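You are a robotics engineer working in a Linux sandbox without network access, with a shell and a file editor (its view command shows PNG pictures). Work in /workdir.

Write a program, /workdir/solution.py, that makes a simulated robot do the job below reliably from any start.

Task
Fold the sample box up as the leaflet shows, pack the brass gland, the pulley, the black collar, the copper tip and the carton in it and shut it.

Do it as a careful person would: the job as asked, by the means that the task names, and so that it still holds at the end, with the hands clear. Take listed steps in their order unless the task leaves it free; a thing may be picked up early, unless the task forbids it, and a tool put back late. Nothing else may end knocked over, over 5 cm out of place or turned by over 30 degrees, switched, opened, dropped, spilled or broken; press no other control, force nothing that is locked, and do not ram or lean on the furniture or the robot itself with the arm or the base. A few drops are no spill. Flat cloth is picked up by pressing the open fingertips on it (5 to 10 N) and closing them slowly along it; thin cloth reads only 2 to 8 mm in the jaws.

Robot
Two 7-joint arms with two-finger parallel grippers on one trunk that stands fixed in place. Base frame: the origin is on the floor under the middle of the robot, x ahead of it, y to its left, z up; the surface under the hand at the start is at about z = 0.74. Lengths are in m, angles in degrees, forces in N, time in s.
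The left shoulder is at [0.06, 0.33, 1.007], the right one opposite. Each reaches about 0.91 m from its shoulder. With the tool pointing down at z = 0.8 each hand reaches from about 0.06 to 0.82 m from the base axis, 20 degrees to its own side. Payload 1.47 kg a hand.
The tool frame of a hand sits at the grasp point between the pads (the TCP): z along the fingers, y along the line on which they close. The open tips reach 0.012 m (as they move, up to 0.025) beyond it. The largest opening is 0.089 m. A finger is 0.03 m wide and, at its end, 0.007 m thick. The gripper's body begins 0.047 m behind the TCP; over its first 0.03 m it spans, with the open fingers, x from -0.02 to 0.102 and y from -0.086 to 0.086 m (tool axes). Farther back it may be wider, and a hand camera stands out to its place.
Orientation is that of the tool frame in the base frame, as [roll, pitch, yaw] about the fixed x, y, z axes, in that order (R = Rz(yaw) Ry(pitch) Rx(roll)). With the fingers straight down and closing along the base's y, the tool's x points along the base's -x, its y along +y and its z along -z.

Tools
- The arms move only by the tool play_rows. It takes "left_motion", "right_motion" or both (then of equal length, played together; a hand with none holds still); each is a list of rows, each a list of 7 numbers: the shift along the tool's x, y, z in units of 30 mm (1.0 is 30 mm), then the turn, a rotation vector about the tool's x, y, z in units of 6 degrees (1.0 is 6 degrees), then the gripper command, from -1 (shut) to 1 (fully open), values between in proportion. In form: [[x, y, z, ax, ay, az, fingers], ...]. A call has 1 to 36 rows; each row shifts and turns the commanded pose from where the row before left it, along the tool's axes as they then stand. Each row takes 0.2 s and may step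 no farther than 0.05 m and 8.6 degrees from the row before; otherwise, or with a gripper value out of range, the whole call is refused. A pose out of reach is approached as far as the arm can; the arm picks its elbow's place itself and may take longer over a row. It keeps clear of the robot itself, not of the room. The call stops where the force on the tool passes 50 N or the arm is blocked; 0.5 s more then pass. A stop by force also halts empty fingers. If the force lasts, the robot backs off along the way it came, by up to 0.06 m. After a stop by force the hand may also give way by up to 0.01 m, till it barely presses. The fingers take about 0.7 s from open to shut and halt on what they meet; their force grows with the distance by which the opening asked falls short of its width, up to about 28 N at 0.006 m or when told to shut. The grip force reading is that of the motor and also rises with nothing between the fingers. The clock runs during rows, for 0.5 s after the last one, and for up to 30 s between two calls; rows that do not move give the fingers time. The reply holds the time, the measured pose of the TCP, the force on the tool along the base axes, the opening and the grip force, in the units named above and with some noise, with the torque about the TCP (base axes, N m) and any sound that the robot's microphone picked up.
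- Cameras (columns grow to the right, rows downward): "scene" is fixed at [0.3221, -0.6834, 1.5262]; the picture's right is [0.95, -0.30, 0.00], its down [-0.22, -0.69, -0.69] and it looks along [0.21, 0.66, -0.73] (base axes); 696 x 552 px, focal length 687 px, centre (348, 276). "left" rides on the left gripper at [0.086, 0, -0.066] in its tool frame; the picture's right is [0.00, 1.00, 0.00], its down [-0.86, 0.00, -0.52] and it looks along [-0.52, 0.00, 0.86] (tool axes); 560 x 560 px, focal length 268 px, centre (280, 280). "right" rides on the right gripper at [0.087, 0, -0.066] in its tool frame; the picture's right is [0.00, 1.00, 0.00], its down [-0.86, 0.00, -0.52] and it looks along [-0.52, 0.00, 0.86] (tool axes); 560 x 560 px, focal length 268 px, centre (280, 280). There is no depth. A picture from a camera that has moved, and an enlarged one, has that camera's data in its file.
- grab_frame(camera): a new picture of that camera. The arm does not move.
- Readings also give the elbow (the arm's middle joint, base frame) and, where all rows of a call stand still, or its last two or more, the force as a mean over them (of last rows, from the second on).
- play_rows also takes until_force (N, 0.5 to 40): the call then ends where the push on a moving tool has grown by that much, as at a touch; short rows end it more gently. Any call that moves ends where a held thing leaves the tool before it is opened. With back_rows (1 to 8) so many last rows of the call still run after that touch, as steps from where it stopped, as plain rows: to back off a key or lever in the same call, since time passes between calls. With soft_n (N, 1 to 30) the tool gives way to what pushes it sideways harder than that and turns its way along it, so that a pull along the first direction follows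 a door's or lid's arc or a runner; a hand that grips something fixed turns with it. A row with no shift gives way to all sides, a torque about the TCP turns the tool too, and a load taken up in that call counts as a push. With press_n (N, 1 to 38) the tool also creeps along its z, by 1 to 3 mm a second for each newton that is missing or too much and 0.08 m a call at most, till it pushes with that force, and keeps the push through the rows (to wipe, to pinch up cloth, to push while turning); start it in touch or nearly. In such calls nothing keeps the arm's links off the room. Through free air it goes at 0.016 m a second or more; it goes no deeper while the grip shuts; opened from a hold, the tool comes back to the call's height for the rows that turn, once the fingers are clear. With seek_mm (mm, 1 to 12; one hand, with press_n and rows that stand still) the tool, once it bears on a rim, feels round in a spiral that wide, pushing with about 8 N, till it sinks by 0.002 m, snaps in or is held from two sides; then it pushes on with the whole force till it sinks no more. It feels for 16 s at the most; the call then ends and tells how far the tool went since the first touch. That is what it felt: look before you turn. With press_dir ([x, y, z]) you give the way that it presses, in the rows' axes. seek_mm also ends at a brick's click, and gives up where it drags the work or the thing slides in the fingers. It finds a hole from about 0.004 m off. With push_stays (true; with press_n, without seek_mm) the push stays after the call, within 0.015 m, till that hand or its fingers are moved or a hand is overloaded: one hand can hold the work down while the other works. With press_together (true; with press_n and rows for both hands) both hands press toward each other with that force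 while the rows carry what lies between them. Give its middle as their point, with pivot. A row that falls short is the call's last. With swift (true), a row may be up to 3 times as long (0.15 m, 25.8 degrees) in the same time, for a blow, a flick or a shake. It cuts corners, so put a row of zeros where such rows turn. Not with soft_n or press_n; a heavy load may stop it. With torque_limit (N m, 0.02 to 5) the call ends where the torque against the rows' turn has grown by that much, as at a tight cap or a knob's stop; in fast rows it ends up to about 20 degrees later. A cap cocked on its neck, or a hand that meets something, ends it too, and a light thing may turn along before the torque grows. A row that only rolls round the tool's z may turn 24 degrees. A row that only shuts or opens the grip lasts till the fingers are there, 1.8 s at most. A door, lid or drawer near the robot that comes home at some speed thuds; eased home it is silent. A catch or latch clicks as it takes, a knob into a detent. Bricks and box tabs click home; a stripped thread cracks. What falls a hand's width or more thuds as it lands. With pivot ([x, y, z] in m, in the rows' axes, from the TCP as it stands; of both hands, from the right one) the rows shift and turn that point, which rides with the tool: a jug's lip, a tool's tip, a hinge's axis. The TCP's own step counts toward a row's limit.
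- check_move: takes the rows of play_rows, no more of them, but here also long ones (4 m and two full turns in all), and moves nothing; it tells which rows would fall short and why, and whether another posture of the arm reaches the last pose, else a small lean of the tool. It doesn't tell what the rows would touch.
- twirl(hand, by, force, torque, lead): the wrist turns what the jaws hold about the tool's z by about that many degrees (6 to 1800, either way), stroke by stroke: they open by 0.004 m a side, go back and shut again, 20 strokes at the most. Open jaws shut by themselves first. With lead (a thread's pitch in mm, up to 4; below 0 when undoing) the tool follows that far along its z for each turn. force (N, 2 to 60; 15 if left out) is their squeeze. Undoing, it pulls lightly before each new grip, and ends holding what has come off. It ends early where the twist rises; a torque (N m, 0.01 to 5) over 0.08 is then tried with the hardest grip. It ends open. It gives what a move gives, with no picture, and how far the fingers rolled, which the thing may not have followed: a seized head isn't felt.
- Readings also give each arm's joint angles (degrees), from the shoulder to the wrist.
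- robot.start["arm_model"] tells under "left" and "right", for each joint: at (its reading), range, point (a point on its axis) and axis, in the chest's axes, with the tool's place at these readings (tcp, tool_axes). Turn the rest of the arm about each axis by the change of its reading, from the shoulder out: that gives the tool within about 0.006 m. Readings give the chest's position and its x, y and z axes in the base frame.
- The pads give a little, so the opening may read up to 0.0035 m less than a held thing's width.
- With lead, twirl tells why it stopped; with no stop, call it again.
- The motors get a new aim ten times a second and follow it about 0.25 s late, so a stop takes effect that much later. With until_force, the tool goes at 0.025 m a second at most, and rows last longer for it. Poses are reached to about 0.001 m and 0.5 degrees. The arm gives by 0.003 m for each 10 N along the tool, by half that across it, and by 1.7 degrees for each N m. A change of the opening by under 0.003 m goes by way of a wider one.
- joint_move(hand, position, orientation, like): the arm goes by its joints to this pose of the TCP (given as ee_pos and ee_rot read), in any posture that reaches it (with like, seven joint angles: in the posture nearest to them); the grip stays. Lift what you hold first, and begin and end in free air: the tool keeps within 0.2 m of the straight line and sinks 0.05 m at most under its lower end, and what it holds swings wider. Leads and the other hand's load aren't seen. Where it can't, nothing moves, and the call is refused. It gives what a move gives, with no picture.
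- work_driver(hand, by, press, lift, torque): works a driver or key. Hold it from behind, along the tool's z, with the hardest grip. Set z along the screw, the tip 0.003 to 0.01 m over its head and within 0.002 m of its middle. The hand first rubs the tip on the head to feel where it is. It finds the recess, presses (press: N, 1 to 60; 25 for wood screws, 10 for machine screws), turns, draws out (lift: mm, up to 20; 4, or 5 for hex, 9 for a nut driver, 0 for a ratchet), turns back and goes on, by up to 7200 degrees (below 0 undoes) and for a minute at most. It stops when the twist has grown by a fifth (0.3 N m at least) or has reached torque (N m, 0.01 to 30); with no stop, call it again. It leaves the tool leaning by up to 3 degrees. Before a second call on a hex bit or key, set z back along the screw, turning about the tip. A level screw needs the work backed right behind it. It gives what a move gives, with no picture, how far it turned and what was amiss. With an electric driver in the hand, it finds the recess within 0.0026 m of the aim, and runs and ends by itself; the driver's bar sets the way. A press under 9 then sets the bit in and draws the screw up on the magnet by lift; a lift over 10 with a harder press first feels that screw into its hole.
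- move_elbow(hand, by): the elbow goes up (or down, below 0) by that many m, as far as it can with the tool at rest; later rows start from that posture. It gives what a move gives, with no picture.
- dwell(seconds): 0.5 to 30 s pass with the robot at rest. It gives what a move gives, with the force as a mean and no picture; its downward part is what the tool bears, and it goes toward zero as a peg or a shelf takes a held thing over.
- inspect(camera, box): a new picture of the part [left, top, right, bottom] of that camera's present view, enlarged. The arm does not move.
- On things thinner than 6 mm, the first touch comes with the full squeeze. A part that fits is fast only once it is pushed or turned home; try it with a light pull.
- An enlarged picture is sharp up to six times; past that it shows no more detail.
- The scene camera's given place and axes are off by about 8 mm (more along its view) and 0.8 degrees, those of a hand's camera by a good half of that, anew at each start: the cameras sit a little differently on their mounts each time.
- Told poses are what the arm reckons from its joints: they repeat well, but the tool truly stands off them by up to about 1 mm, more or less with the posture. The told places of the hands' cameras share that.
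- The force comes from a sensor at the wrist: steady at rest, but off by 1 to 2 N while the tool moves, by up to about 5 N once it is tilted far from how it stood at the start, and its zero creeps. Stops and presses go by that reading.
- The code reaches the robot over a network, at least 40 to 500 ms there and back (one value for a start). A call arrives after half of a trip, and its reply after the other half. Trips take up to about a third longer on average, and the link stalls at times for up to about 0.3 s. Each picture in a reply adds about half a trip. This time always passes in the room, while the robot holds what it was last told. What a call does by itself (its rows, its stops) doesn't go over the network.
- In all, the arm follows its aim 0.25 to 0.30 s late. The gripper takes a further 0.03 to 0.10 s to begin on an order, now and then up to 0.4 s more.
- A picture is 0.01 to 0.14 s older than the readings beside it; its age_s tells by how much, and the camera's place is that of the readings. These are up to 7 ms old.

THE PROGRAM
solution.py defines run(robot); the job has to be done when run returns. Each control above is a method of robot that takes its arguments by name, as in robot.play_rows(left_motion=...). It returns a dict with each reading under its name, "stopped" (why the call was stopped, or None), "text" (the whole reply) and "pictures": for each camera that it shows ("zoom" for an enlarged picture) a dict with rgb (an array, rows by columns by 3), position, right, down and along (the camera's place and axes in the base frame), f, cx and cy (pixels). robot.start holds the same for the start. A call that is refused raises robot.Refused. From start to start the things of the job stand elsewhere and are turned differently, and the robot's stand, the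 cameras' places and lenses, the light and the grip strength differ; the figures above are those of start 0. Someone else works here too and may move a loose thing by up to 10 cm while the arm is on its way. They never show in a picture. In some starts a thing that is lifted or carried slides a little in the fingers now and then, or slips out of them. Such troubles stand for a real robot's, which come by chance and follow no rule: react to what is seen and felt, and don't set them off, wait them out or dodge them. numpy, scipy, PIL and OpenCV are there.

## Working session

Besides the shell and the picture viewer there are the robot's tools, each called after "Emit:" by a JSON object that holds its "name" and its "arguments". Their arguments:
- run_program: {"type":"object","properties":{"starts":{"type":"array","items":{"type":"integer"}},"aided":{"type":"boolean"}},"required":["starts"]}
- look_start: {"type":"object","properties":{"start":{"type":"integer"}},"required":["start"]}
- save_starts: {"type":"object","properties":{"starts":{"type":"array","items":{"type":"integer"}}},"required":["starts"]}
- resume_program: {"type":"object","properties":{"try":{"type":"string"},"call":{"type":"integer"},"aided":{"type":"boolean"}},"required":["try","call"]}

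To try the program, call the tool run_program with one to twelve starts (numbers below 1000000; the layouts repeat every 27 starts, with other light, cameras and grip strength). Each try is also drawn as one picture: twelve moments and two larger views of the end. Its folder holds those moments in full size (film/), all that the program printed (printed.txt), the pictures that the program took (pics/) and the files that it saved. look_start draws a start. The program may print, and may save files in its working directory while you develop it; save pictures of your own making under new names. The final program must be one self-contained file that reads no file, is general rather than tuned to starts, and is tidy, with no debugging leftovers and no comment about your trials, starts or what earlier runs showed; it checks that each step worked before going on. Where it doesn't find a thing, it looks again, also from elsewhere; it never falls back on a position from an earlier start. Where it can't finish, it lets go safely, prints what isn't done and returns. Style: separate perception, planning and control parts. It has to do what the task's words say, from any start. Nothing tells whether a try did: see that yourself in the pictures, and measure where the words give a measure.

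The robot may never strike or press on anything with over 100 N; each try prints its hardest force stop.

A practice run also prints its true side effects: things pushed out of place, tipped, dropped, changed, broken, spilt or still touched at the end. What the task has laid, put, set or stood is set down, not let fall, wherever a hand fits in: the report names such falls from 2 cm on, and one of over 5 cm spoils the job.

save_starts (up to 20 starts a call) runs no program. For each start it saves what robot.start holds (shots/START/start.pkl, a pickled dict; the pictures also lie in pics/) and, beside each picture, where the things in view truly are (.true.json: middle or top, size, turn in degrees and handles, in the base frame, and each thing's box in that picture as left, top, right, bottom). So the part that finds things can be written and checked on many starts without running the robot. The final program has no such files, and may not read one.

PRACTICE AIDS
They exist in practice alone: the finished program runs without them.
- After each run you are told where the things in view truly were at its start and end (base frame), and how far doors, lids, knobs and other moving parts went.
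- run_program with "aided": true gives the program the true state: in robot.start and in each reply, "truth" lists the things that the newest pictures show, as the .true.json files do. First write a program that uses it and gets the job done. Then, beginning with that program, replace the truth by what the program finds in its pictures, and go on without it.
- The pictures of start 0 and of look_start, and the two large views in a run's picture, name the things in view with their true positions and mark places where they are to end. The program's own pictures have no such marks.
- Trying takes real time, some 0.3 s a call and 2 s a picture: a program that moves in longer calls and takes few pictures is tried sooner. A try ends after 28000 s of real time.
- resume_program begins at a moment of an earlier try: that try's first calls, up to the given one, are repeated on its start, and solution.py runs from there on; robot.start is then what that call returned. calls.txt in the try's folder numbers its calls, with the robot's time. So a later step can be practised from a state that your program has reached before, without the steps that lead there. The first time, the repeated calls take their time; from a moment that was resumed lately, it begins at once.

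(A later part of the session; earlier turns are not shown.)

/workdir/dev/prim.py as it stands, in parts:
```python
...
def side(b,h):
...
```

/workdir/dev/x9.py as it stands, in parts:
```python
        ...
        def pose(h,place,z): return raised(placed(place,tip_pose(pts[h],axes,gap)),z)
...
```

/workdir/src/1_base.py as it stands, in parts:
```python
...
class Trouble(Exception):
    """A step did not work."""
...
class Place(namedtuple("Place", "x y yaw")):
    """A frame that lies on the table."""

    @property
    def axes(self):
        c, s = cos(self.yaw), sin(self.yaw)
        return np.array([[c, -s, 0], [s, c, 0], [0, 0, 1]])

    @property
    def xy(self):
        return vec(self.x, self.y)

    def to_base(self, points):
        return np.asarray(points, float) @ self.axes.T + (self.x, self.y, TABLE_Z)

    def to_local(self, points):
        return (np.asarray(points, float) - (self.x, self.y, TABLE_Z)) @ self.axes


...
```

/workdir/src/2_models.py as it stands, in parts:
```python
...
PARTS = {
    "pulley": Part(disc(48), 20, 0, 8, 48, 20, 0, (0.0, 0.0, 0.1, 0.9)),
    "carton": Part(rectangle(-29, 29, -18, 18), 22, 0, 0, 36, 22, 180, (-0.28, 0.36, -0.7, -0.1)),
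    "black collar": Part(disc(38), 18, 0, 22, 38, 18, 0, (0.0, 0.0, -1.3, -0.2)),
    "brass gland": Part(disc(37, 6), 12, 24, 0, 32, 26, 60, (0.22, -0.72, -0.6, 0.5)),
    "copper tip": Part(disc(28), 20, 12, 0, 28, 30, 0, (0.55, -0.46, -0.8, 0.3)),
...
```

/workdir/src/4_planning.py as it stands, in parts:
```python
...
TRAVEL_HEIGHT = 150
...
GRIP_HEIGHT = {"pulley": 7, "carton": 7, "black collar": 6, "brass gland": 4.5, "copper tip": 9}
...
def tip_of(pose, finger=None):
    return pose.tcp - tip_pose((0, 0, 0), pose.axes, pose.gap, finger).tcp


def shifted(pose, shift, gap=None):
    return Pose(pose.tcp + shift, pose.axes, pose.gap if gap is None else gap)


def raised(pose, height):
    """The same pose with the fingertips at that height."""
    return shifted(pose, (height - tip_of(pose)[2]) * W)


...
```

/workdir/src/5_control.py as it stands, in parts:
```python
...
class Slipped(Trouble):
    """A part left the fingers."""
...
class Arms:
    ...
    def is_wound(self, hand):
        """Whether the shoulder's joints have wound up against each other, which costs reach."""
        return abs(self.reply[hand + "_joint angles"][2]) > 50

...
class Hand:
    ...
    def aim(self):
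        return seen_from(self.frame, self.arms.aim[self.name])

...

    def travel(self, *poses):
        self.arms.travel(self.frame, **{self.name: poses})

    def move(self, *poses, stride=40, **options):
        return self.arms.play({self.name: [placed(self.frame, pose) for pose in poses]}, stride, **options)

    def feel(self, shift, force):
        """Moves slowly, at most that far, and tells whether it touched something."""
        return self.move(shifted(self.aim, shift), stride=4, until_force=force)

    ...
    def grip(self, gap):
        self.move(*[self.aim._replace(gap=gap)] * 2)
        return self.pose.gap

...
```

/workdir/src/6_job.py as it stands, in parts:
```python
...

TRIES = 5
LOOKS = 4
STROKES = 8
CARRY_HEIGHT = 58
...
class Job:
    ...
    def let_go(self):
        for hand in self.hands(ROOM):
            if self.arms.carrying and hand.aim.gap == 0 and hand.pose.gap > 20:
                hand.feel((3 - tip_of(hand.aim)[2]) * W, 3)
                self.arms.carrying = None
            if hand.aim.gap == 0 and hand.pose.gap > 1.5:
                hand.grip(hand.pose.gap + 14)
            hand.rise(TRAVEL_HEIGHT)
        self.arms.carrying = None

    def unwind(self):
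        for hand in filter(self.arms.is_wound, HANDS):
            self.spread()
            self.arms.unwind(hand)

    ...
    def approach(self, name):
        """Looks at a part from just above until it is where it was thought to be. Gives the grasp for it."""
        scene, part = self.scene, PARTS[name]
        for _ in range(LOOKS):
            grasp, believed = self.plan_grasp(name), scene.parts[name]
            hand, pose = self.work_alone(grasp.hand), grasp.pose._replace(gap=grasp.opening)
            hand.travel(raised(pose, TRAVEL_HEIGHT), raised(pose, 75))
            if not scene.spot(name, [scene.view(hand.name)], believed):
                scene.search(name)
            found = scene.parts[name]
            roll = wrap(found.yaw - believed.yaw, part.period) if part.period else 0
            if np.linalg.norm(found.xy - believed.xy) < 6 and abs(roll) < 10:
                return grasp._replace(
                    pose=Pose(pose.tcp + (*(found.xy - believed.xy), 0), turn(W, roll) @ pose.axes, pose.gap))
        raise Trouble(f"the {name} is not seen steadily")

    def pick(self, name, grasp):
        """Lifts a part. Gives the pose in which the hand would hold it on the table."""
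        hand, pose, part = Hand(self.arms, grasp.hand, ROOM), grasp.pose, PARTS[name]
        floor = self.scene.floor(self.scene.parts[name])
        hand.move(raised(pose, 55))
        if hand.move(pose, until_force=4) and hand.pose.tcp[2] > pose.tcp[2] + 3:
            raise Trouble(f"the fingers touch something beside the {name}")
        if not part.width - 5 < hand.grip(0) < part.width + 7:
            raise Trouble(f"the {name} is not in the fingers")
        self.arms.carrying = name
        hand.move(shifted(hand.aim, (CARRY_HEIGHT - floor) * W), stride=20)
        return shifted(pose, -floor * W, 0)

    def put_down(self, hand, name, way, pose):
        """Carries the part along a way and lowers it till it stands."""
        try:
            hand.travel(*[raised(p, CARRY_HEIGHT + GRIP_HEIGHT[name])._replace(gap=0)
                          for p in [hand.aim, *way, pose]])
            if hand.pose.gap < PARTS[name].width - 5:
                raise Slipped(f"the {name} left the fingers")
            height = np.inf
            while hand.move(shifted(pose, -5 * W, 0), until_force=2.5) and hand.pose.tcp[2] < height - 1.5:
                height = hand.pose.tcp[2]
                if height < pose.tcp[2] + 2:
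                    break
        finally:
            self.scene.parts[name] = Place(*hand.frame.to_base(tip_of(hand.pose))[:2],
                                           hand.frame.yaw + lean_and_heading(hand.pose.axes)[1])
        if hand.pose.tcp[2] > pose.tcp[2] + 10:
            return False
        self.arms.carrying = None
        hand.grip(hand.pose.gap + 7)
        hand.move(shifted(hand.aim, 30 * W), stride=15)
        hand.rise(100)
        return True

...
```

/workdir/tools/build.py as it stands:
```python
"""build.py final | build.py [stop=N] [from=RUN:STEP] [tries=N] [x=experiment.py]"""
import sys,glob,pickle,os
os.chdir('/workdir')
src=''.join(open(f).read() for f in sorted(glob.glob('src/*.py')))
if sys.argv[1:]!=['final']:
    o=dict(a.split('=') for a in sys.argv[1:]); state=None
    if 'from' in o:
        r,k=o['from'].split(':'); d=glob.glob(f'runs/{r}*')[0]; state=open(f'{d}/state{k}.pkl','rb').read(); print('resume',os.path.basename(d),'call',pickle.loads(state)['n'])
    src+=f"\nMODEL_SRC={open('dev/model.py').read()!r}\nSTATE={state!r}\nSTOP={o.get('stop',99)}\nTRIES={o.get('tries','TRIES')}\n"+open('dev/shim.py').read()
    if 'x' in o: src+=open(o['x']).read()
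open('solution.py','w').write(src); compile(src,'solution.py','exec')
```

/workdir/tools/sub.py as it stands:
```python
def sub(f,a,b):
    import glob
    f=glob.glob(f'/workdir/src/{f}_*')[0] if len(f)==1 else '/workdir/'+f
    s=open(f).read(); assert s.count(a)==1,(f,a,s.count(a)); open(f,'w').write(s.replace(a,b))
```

```bash
cd /workdir && cat src/3_perception.py
```

```text
# ======================================================================================================
# Perception
# ======================================================================================================

CELL = 3.0
Table = namedtuple("Table", "near far right left obstacles")
Fit = namedtuple("Fit", "values count agreement error")
Sighting = namedtuple("Sighting", "agreement place angles")


class Grid:
    """A raster of the table's plane: rows along x, columns along y."""

    def __init__(self, x0, x1, y0, y1, cell=CELL):
        self.origin, self.cell = vec(x0, y0), cell
        self.x, self.y = np.meshgrid(np.arange(x0, x1, cell), np.arange(y0, y1, cell), indexing="ij")

    @classmethod
    def around(cls, xy, radius, cell=CELL):
        radius = cell * round(radius / cell)
        return cls(xy[0] - radius, xy[0] + radius + cell / 2, xy[1] - radius, xy[1] + radius + cell / 2, cell)

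    def points(self, height):
        return np.stack([self.x, self.y, np.full(self.x.shape, TABLE_Z + height)], -1)

    def fill(self, outlines):
        return filled(self.x.shape, [((np.asarray(o)[:, :2] - self.origin) / self.cell)[:, ::-1] for o in outlines])


def filled(shape, point_sets):
    """A mask of the convex hulls of sets of (column, row) points."""
    mask = np.zeros(shape, np.uint8)
    for points in point_sets:
        hull = cv2.convexHull(np.round(np.clip(points, -4000, 4000) * 16).astype(np.int32))
        cv2.fillConvexPoly(mask, hull, 1, shift=4)
    return mask


def grown(mask, radius):
    return cv2.dilate(mask.astype(np.uint8), cv2.getStructuringElement(cv2.MORPH_ELLIPSE, (2 * radius + 1,) * 2)) > 0


def sample(image, pixels):
    pixels = np.nan_to_num(pixels, nan=-9).astype(np.float32)
    return cv2.remap(image.astype(np.float32), pixels[..., 0], pixels[..., 1], cv2.INTER_LINEAR)


class Eye:
    """What is learnt about one hand's camera: the error of its mount, and how it renders table and card."""

    def __init__(self):
        self.mount = np.zeros(6)
        self.table = self.card = self.grey = None

    def learn_colours(self, views):
        grid = Grid(450, 800, -450, 450, 8)
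        tints = np.vstack([view.on_plane(view.tint, grid, 0)[view.on_plane(view.clear, grid, 0) > 0.99]
                           for view in views])
        self.table = np.median(tints[tints[:, 0] < np.median(tints[:, 0]) + 0.1], axis=0)
        self.card, self.grey = self.table + (0.49, -0.27, 0.03), self.table + (0.3, 0.03, 0)
        for radius in (0.2, 0.1):
            alike = np.linalg.norm((tints - self.card)[:, :2], axis=1) < radius
            if alike.sum() > 50:
                self.card = np.median(tints[alike], axis=0)


class View:
    """One picture of a hand's camera. `screens` are solids that hide the scene: the grippers."""

    def __init__(self, picture, eye, screens):
        self.eye, self.focal = eye, picture["f"]
        self.centre = vec(picture["cx"], picture["cy"]) - 0.5
        self.position = np.array(picture["position"]) * 1000
        self.axes = np.array([picture["right"], picture["down"], picture["along"]])
        light = np.log(cv2.GaussianBlur(picture["rgb"].astype(np.float32), (0, 0), 0.8) + 4)
        self.tint = np.dstack([light[..., 0] - light[..., 1], light[..., 2] - light[..., 1], light[..., 1]])
        self.shape = self.tint.shape[:2]
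        self.clear = ~grown(self.silhouette(screens), 12)

    def project(self, points, mount=None):
        mount = self.eye.mount if mount is None else mount
        local = ((points - self.position) @ self.axes.T - mount[:3]) @ Rotation.from_rotvec(
            np.radians(mount[3:])).as_matrix()
        depth = np.where(local[..., 2:] > 10, local[..., 2:], np.nan)
        return self.centre + self.focal * local[..., :2] / depth

    def silhouette(self, solids):
        corners = [self.project(solid) for solid in solids]
        corners = [c[~np.isnan(c[:, 0])] for c in corners]
        return filled(self.shape, [c for c in corners if len(c) > 2])

    def on_plane(self, image, grid, height):
        return sample(image, self.project(grid.points(height)))

    def distance(self, tint):
        return np.linalg.norm(self.tint[..., :2] - tint[:2], axis=-1)

    def is_table(self):
        return (self.distance(self.eye.table) < 0.14) & (self.tint[..., 2] > self.eye.table[2] - 1.0) & self.clear

    def card_score(self):
        """1 on card, -1 on the table or, away from it, on the grey room; 0 on anything else."""
        def against(ground):
            axis = (self.eye.card - ground)[:2]
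            offset = self.tint[..., :2] - (self.eye.card + ground)[:2] / 2
            along = offset @ axis * 2 / (axis @ axis)
            across = np.abs(offset @ vec(-axis[1], axis[0])) / np.linalg.norm(axis)
            return np.clip(along, -1, 1) * ((across < 0.15) & (np.abs(along) < 2.2))
        return np.where(grown(self.is_table(), 12), against(self.eye.table), against(self.eye.grey)) * self.clear

    def thing_score(self, ground):
        """-1 on what has the ground's tint, 1 on anything else."""
        dark = ground[2] - self.tint[..., 2]
        return np.clip(np.maximum((self.distance(ground) - 0.18) / 0.1, (dark - 0.85) / 0.25), -1, 1) * self.clear

    def part_score(self, name):
        """1 where no known colour is nearer than that part's, down to 0 where one is clearly nearer."""
        grey, tints = self.eye.grey, [part.tint for part in PARTS.values()]
        tints += [(*(ground - grey)[:2], -1.3, 0.2) for ground in (self.eye.table, self.eye.card)]
        red, blue, light = np.moveaxis(self.tint - grey, -1, 0)
        misses = np.array([(red - r) ** 2 + (blue - b) ** 2 + 0.1 * (light - np.clip(light, low, high)) ** 2
                           for r, b, low, high in tints])
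        return np.clip(1 - (misses[list(PARTS).index(name)] - misses.min(0)) / 0.04, 0, 1) * self.clear


def outline_edges(view, solids, score, search):
    """Walks round the solids' silhouette and finds where `score` steps from 1 to -1 across it.

    Gives, for each point found: the two corners it lies between and how far along, the outward normal, and
    the pixel of the step; also the share of the points looked at for which a step was found."""
    covered = view.silhouette(solids)
    rows, first = [], 0
    for solid in solids:
        corners = view.project(solid)
        if not np.isnan(corners).any():
            hull = cv2.convexHull(corners.astype(np.float32), returnPoints=False)[:, 0]
            for a, b in zip(hull, np.roll(hull, -1)):
                side = corners[b] - corners[a]
                length = np.linalg.norm(side)
                if 1.5 < length < 3000:
                    normal = vec(side[1], -side[0]) / length
                    normal *= np.sign(normal @ (corners[a] - corners.mean(0)))
                    count = int(length / 5) + 1
                    rows += [(first + a, first + b, (k + 0.5) / count, *normal) for k in range(count)]
        first += len(solid)
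    if not rows:
        return np.zeros((0, 7)), 0.0
    rows = np.array(rows)
    pixels = view.project(edge_points(solids, rows))
    steps = np.arange(-search - 3, search + 3.1, 0.5)
    lines = pixels[:, None] + steps[None, :, None] * rows[:, None, 3:5]
    profile = sample(score, lines)
    outer = sample(covered, lines)[:, (steps > 1.6) & (steps < 5)].max(1) < 0.5
    outer &= (np.abs(profile) > 0.3).mean(1) > 0.7
    means = cv2.blur(profile, (5, 1))
    inside, outside = means[:, 2:-10], means[:, 10:-2]
    steps = steps[6:-6]
    best = np.argmax(np.minimum(inside, 0.7) - np.maximum(outside, -0.7) - 0.3 * np.abs(profile[:, 6:-6])
                     - 0.1 * np.abs(steps) / search, axis=1)
    index = np.arange(len(rows))
    found = outer & (inside[index, best] > 0.35) & (outside[index, best] < -0.35)
    before, here, after = (profile[index, best + 6 + k] for k in (-1, 0, 1))
    shift = steps[best] + np.clip(here / np.maximum(before - after, 0.1), -0.7, 0.7)
    edges = np.column_stack([rows, pixels + shift[:, None] * rows[:, 3:5]])
    return edges[found], found.sum() / max(outer.sum(), 1)


def edge_points(solids, edges):
    corners, along = np.vstack(solids), edges[:, 2:3]
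    return corners[edges[:, 0].astype(int)] * (1 - along) + corners[edges[:, 1].astype(int)] * along


def fit_outline(views, scores, model, start, spread, searches):
    """Adjusts a model's values until its silhouette lies on the edges in the views.

    model(values) gives the solids and, for each view, its camera's mount."""
    start = values = np.array(start, float)
    for search in searches:
        solids, mounts = model(values)
        for view, mount in zip(views, mounts):
            view.eye.mount = mount
        edges, shares = zip(*[outline_edges(view, solids, score, search) for view, score in zip(views, scores)])

        def misses(trial):
            solids, mounts = model(trial)
            return np.concatenate([((view.project(edge_points(solids, e), mount) - e[:, 5:7]) * e[:, 3:5]).sum(1)
                                   for view, e, mount in zip(views, edges, mounts)] + [(trial - start) / spread])
        values = least_squares(misses, values, loss="cauchy", f_scale=max(0.7, search / 4), max_nfev=12).x
    errors = np.abs(misses(values)[:-len(start)])
    counts = [len(e) for e in edges]
    if not len(errors):
        return Fit(values, 0, 0.0, np.inf)
    return Fit(values, len(errors), np.mean(errors < 1.5) * np.average(shares, weights=counts), errors.mean())


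def best_match(grid, image, template_of, yaws, allowed=True):
    """The allowed place at which a turned template, centred on its middle cell, correlates best with the image."""
    best = (-np.inf, None)
    for yaw in yaws:
        response = allowed * cv2.filter2D(image.astype(np.float32), -1, template_of(yaw).astype(np.float32),
                                          borderType=cv2.BORDER_REPLICATE)
        cell = np.unravel_index(np.argmax(response), response.shape)
        if response[cell] > best[0]:
            best = response[cell], Place(grid.x[cell], grid.y[cell], yaw)
    return best


def fused(views, images, grid, height):
    """The mean of the views' images on a level plane."""
    seen = sum(view.on_plane(view.clear, grid, height) for view in views)
    return sum(view.on_plane(image, grid, height) for view, image in zip(views, images)) / np.maximum(seen, 1)


def search_box(views, folds, yaws=range(0, 360, 3)):
    """The box's rough place anywhere on the table, by its outline from above; None if nothing matches."""
    grid, stamp = Grid(60, 1100, -700, 700, 5), Grid.around((0, 0), 320, 5)
    solids = joined(box_solids(folds))
    card = fused(views, [view.card_score() for view in views], grid, CARD)

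    def template(yaw):
        inside = stamp.fill([Place(0, 0, yaw).to_base(solid) for solid in solids]) > 0
        return (2.0 * inside - grown(inside, 3)) / inside.sum()
    score, place = best_match(grid, card, template, yaws)
    return place if score > 0.4 else None


def fit_box(views, place, folds, loose=(), searches=(16, 8, 4, 3)):
    """Refines the box's place and the angles of the `loose` creases."""
    mounts = [view.eye.mount for view in views]

    def model(values):
        solids = joined(box_solids({**folds, **dict(zip(loose, values[3:]))}))
        return [Place(*values[:3]).to_base(solid) for solid in solids], mounts
    fit = fit_outline(views, [view.card_score() for view in views], model, [*place, *(folds[n] for n in loose)],
                      [6, 6, 3] + [6] * len(loose), searches)
    return Place(*fit.values[:3]), dict(zip(loose, fit.values[3:])), fit


def measure_fold(views, place, folds, name):
    """The angle of one crease at which the box covers most card and least table; in doubt, the expected one."""
    scores = [view.card_score() for view in views]

    def merit(angle):
        solids = [place.to_base(solid) for solid in joined(box_solids({**folds, name: angle}))]
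        return (sum(score[view.silhouette(solids) > 0].sum() for view, score in zip(views, scores))
                - 2 * abs(angle - folds.get(name, 0)))
    return max(range(0, 109, 4), key=merit)


def sight_box(views, rough, folds, springy, unknown):
    """Fits the box from a rough place on. Springy creases stand about as thought, unknown ones at any angle."""
    if rough is None:
        return Sighting(0.0, None, {})
    place, folds = fit_box(views, rough, folds, searches=(16, 8))[0], dict(folds)
    for name in unknown:
        folds[name] = measure_fold(views, place, folds, name)
    place, angles, fit = fit_box(views, place, folds, sorted({*springy, *unknown}))
    return Sighting(fit.agreement * (fit.count > 40), place._replace(yaw=wrap(place.yaw)), angles)


def calibrate(views, place, doubt):
    """Finds the flat blank's place together with the errors of the cameras' mounts."""
    eyes = list(dict.fromkeys(view.eye for view in views))
    solids = joined(box_solids({}))

    def model(values):
        mounts = dict(zip(eyes, values[3:].reshape(-1, 6)))
        return [Place(*values[:3]).to_base(solid) for solid in solids], [mounts[view.eye] for view in views]
    fit = fit_outline(views, [view.card_score() for view in views], model,
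                      np.concatenate([place] + [eye.mount for eye in eyes]),
                      [20, 20, 10] + ([doubt] * 3 + [doubt / 8] * 3) * len(eyes), (16, 10, 5, 3, 3))
    for eye, mount in zip(eyes, fit.values[3:].reshape(-1, 6)):
        eye.mount = mount
    return Place(*fit.values[:3]), fit


def find_table(views, blank):
    """The table's rims, and the outlines of large things that stand on it."""
    grid = Grid(100, 1200, -800, 800, 4)
    votes = [view.on_plane(view.is_table(), grid, 0) > 0.5 for view in views]
    seen = sum(view.on_plane(view.clear, grid, 0) > 0.99 for view in views)
    _, labels, stats, _ = cv2.connectedComponentsWithStats(
        cv2.morphologyEx((sum(votes) > 0.4 * seen).astype(np.uint8), cv2.MORPH_OPEN, np.ones((5, 5))))
    top = np.isin(labels, 1 + np.flatnonzero(stats[1:, cv2.CC_STAT_AREA] > 1000))
    if top.sum() < 10000:
        return None
    columns, rows = top.sum(0) > 20, top.sum(1) > 20
    near = np.percentile(np.where(top, grid.x, np.inf).min(0)[columns], 35)
    far = np.percentile(np.where(top, grid.x, -np.inf).max(0)[columns], 75)
    right = np.percentile(np.where(top, grid.y, np.inf).min(1)[rows], 20)
    left = np.percentile(np.where(top, grid.y, -np.inf).max(1)[rows], 80)
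    hidden = (seen > 0) & (sum(votes) == 0) & ~grown(grid.fill(map(blank.to_base, joined(box_solids({})))), 2)
    hidden &= (grid.x > near + 20) & (grid.x < far - 30) & (grid.y > right + 20) & (grid.y < left - 20)
    cores = cv2.morphologyEx(hidden.astype(np.uint8), cv2.MORPH_OPEN, np.ones((19, 19)))
    count, labels = cv2.connectedComponents(cores)
    obstacles = []
    for k in range(1, count):
        whole = hidden & grown(labels == k, 8)
        obstacles.append(cv2.convexHull(np.float32([grid.x[whole], grid.y[whole]]).T)[:, 0].astype(float))
    return Table(near, far, right, left, obstacles)


def search_part(views, name, grid, table, others):
    """A part's rough place on the table, by its colour and size; None if it isn't there."""
    part = PARTS[name]
    stamp = Grid.around((0, 0), 48, grid.cell)
    colour = fused(views, [view.part_score(name) for view in views], grid, part.face) * ~grown(grid.fill(others), 1)
    allowed = grid.fill([rectangle(table.near, table.far - 60, table.right + 40, table.left - 40)]) > 0
    allowed &= ~grown(grid.fill(table.obstacles), 3)

    def template(yaw):
        inside = stamp.fill([Place(0, 0, yaw).to_base(prism(part.outline, 0, 0))]) > 0
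        ring = grown(inside, round(12 / grid.cell)) & ~inside
        inside &= np.hypot(stamp.x, stamp.y) >= part.bore / 2
        return inside / inside.sum() - ring / ring.sum()
    score, place = best_match(grid, colour, template, np.arange(0, part.period or 1, 7.5), allowed)
    return place if score > 0.45 else None


def fit_part(view, name, place, floor=0.0):
    """Refines a part's place in a view from nearly above it."""
    score, period = view.thing_score(view.eye.card if floor else view.eye.table), PARTS[name].period
    fits = [fit_outline([view], [score], lambda values: (part_solids(name, Place(*values), floor), [view.eye.mount]),
                        place._replace(yaw=place.yaw + turned), [8, 8, 15 if period else 0.01], (8, 4, 3))
            for turned in ((0, -20, 20) if period else (0,))]
    fit = max(fits, key=lambda fit: fit.agreement - 0.2 * fit.error)
    return Place(*fit.values), fit
```

```bash
cd /workdir && grep -B9 -A16 "PRINT pack the carton" runs/096_start27/log.txt | cut -c1-200 | sed 's/box([^)]*)//'; grep "stations" runs/096_start27/log.txt | cut -c1-300
```

```text
324 708s L(-40,161,180)g59.5      
325 709s R(-37,-500,179)g59.8      
326 713s R(173,-477,74)g59.8 J[111,-69,-90,118,-71,81,-30]      
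   SPOT carton True [ 540.5 -308.2   77.2] n66 a0.80 err [ 0.5 -0.2  0.2] tilt 0
328 715s R(172,-476,55)g59.8      
329 717s R(172,-477,10)g59.8      
330 719s R(172,-477,7)g36.0      
331 720s R(172,-477,66)g36.0     held[-0.2 -0.3 -4.5] t0 
332 726s R(27,-47,65)g36.0 F(-0,-0,-2) J[175,-79,-89,99,-79,89,121]     held[ 0.6  0.5 -4.6] t0 right hand out of reach, approached as far as the arm can: row 20 (row 20: joint 1 at its 
PRINT pack the carton: the right hand does not reach a pose
333 727s L(-40,160,179)g59.5     held[ 67.1 208.  109.1] t0 
334 731s R(27,-47,10)g36.0 touch    held[ 0.4  0.5 -4.4] t0 
335 732s R(28,-47,11)g50.0      
336 734s R(29,-47,127)g50.0      right hand out of reach, approached as far as the arm can: row 4 (row 4: joint 1 at its end (1 is at the shoulder); short by 0.023 m and 0.0 degrees) 
337 736s R(-13,-103,149)g50.0      
338 737s L(-41,160,179)g59.5 R(-14,-129,150)g50.0      
339 741s L(45,115,167)g87.7 R(46,-116,168)g88.4 J[161,-52,-92,106,-54,79,173]      
   FIT True a [0.9] [369.6 168.3  -0.3] {'back wall': 27, 'left wing': 90, 'right wing': 89, 'flap': 54}  
342 745s L(45,130,167)g87.7 R(46,-129,168)g88.4      
343 748s R(152,-468,318)g59.5 J[121,-69,-58,96,-62,117,50]      
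344 751s move_elbow right [38.0, -4.1, -32.8, 102.3, -2.2, 81.3, 5.7] 
345 753s joint_move right [5.7, -3.4, -1.9, 102.4, -0.1, 81.2, 4.0] 
346 755s R(-37,-499,179)g59.5 J[2,-40,-2,156,-1,64,1]      
347 756s L(45,130,167)g87.7      
348 761s L(26,-46,75)g61.5      
   SPOT carton True [399.1 121.  153.1] n32 a0.44 err [ 2.1 -0.   1.1] tilt 0
   table [ 284.  956. -548.  744.] stations [array([464., 190.,   0.]), array([370., 190.,   0.]), array([370., 170.,   0.])] obst [(array([ 640., -484.]), array([924.,  24.]))]
```

```bash
cd /workdir && grep -E "^## |R\([^)]*\)g[0-9.]+( F\([^)]*\))? J|right \[" runs/096_start27/log.txt | sed -E 's/box\([^)]*\)//; s/L\([^)]*\)g[0-9.]+( F\([^)]*\))?( J\[[^]]*\])?//' | cut -c1-100 | sed -n 1,60p; echo; grep -c joint_move runs/09[06]*/log.txt
```

```text
## 0 find the blank and the parts (resume at call 0)
## 1 make room to fold (resume at call 10)
25 61s  R(504,-10,215)g84.7 J[-93,-28,117,96,26,72,18]      
33 78s  R(424,-130,136)g0.0 J[-41,-14,67,134,17,53,19]      
## 2 fold the left side up (resume at call 42)
48 112s R(56,-488,320)g59.8 J[-87,23,106,101,-22,86,22]      
49 114s move_elbow right [-96.1, 13.7, 108.5, 101.8, -13.5, 82.8, 14.7] 
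50 117s joint_move right [-5.3, -3.8, 8.9, 102.5, 0.1, 80.9, 3.6] 
51 120s  R(-1,-129,131)g0.0 J[17,17,26,112,2,45,40]      
## 3 fold the right side up (resume at call 75)
## 4 fold the right ears in (resume at call 100)
## 5 fold the left ears in (resume at call 117)
## 6 raise the front wall (resume at call 134)
## 7 lock the front wall (resume at call 161)
163 354s R(-169,-15,109)g45.9 J[48,20,23,110,-25,50,175]      
167 365s R(-75,-15,44)g46.2 F(-1,-0,4) J[91,34,-31,110,-11,30,165]   wt=15 iw=83 fw=80   
183 399s  R(30,-150,127)g85.7 J[40,24,0,100,0,56,-50]      
## 8 pull the box nearer (resume at call 185)
## 9 fold the back wall (resume at call 196)
## 10 fold the left wing (resume at call 208)
209 460s  R(150,-129,130)g0.0 J[63,28,-31,98,30,54,19]      
## 11 fold the right wing (resume at call 236)
## 12 fold the flap (resume at call 264)
286 625s R(20,0,55)g0.0 J[57,38,1,89,-1,54,-122]      
## 13 set the box ready for packing (resume at call 291)
293 646s R(-65,-12,80)g42.5 J[94,24,-34,115,30,38,131]      
## 14 pack the pulley (resume at call 302)
## 15 pack the carton (resume at call 323)
326 713s R(173,-477,74)g59.8 J[111,-69,-90,118,-71,81,-30]      
332 726s R(27,-47,65)g36.0 F(-0,-0,-2) J[175,-79,-89,99,-79,89,121]     held[ 0.6  0.5 -4.6] t0 righ
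339 741s  R(46,-116,168)g88.4 J[161,-52,-92,106,-54,79,173]      
343 748s R(152,-468,318)g59.5 J[121,-69,-58,96,-62,117,50]      
344 751s move_elbow right [38.0, -4.1, -32.8, 102.3, -2.2, 81.3, 5.7] 
345 753s joint_move right [5.7, -3.4, -1.9, 102.4, -0.1, 81.2, 4.0] 
346 755s R(-37,-499,179)g59.5 J[2,-40,-2,156,-1,64,1]      
351 768s  R(44,-115,167)g87.7 J[9,16,42,110,-13,59,146]      
354 774s R(-37,-499,179)g59.5 J[1,-40,-1,156,-1,64,0]      
## 16 pack the black collar (resume at call 357)
371 810s  R(44,-114,167)g87.7 J[8,16,43,109,-13,59,147]      
374 815s R(-38,-498,179)g59.5 J[0,-40,0,156,0,64,0]      
## 17 pack the brass gland (resume at call 377)
394 860s  R(45,-115,168)g87.7 J[7,17,44,109,-13,59,147]      
397 865s R(-38,-498,180)g59.5 J[-2,-40,2,156,2,65,-1]      
## 18 pack the copper tip (resume at call 400)
## 19 shut the lid (resume at call 421)
427 928s R(-68,-87,77)g29.9 J[44,14,34,134,-74,54,134]      
## 20 end (resume at call 457)
461 986s  R(-39,-496,179)g59.8 J[26,-44,-23,155,-17,67,16]      

runs/090_start14/log.txt:3
runs/090_start15/log.txt:4
runs/090_start16/log.txt:5
runs/090_start17/log.txt:4
runs/096_start27/log.txt:3
runs/096_start28/log.txt:2
runs/096_start29/log.txt:0
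runs/096_start30/log.txt:5
runs/096_start31/log.txt:3
runs/096_start32/log.txt:2
runs/096_start33/log.txt:4
runs/096_start34/log.txt:4
```

```bash
cd /workdir && cat > /tmp/e.py <<'EOF'
exec(open('/workdir/tools/sub.py').read())
sub('5', '''    def travel(self, *poses):
        self.arms.travel(self.frame''', '''    @property
    def grips(self):
        """Whether something keeps the fingers from closing as far as they were told."""
        return self.pose.gap > self.aim.gap + (3 if self.aim.gap else 1.5)

    def travel(self, *poses):
        self.arms.travel(self.frame''')
sub('6', '''            if self.arms.carrying and hand.aim.gap == 0 and hand.pose.gap > 20:
                hand.feel((3 - tip_of(hand.aim)[2]) * W, 3)
                self.arms.carrying = None
            if hand.aim.gap == 0 and hand.pose.gap > 1.5:
''', '''            if self.arms.carrying and hand.grips:
                hand.feel((3 - tip_of(hand.aim)[2]) * W, 3)
                self.arms.carrying = None
            if hand.grips:
''')
sub('6', '''            hand.travel(raised(pose, TRAVEL_HEIGHT), raised(pose, 75))
''', '''            hand.travel(raised(pose, TRAVEL_HEIGHT), raised(pose, 75))
            if self.arms.is_wound(hand.name):
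                self.arms.unwind(hand.name)
                hand.travel(raised(pose, TRAVEL_HEIGHT), raised(pose, 75))
''')
sub('6', '''        """Lifts a part. Gives the pose in which the hand would hold it on the table."""
''', '''        """Lifts a part, upright or on its side. Gives the pose in which the hand would hold it on the table.
        The fingers are told to close only as far as a firm grip needs, so that they don't flick a slipping part."""
''')
sub('6', '''        if not part.width - 5 < hand.grip(0) < part.width + 7:
            raise Trouble(f"the {name} is not in the fingers")
        self.arms.carrying = name
''', '''        width = hand.grip(0)
        if not min(part.width, part.height) - 5 < width < part.width + 7:
            raise Trouble(f"the {name} is not in the fingers")
        hand.grip(width - 8)
        self.arms.carrying = name
''')
sub('6', '''        return shifted(pose, -floor * W, 0)
''', '''        return shifted(pose, -floor * W)
''')
sub('6', '''            hand.travel(*[raised(p, CARRY_HEIGHT + GRIP_HEIGHT[name])._replace(gap=0)
                          for p in [hand.aim, *way, pose]])
            if hand.pose.gap < PARTS[name].width - 5:
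                raise Slipped(f"the {name} left the fingers")
            height = np.inf
            while hand.move(shifted(pose, -5 * W, 0), until_force=2.5) and hand.pose.tcp[2] < height - 1.5:
''', '''            hand.travel(*[raised(p, CARRY_HEIGHT + GRIP_HEIGHT[name])._replace(gap=gap)
                          for p in [hand.aim, *way, pose]])
            if not hand.grips:
                raise Slipped(f"the {name} left the fingers")
            height = np.inf
            while hand.move(shifted(pose, -5 * W, gap), until_force=2.5) and hand.pose.tcp[2] < height - 1.5:
''')
sub('6', '''        """Carries the part along a way and lowers it till it stands."""
''', '''        """Carries the part along a way and lowers it till it stands."""
        gap = hand.aim.gap
''')
sub('6', 'TRIES = 5\n', 'TRIES = 7\n')
EOF
python3 /tmp/e.py; awk 'length>120{print FILENAME": "FNR}' src/*; grep -n "g6[0-9]\.[0-9]" runs/096_start29/log.txt | head -3; grep -o "g[0-9.]*" runs/096_start32/log.txt | sort | uniq -c | sort -k1,1nr | head -30 | tr '\n' ' '
```

```text
14:11 28s R(330,-330,180)g61.9 J[-5,-40,4,156,3,65,-3]    box(1,0;-0.0)  
16:13 35s L(420,203,74)g61.9    box(1,0;0.0)  
18:15 36s L(420,203,54)g61.9    box(1,0;0.0)  
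     89 g0.0      43 g      32 g87.6      23 g59.6      21 g60.0      20 g88.0      19 g61.6      13 g26.0      13 g88.8      11 g62.0       9 g30.0       8 g62.4       7 g64.4       7 g70.4       7 g72.0       6 g2.8       6 g47.6       5 g45.2       5 g62.8       5 g86.4       4 g26.4       4 g28.0       4 g29.6       4 g35.2       4 g36.0       4 g36.8       4 g38.0       4 g43.2       4 g44.0       4 g54.8 
```

```bash
cd /workdir && python3 tools/build.py
```

```text
(no output)
```

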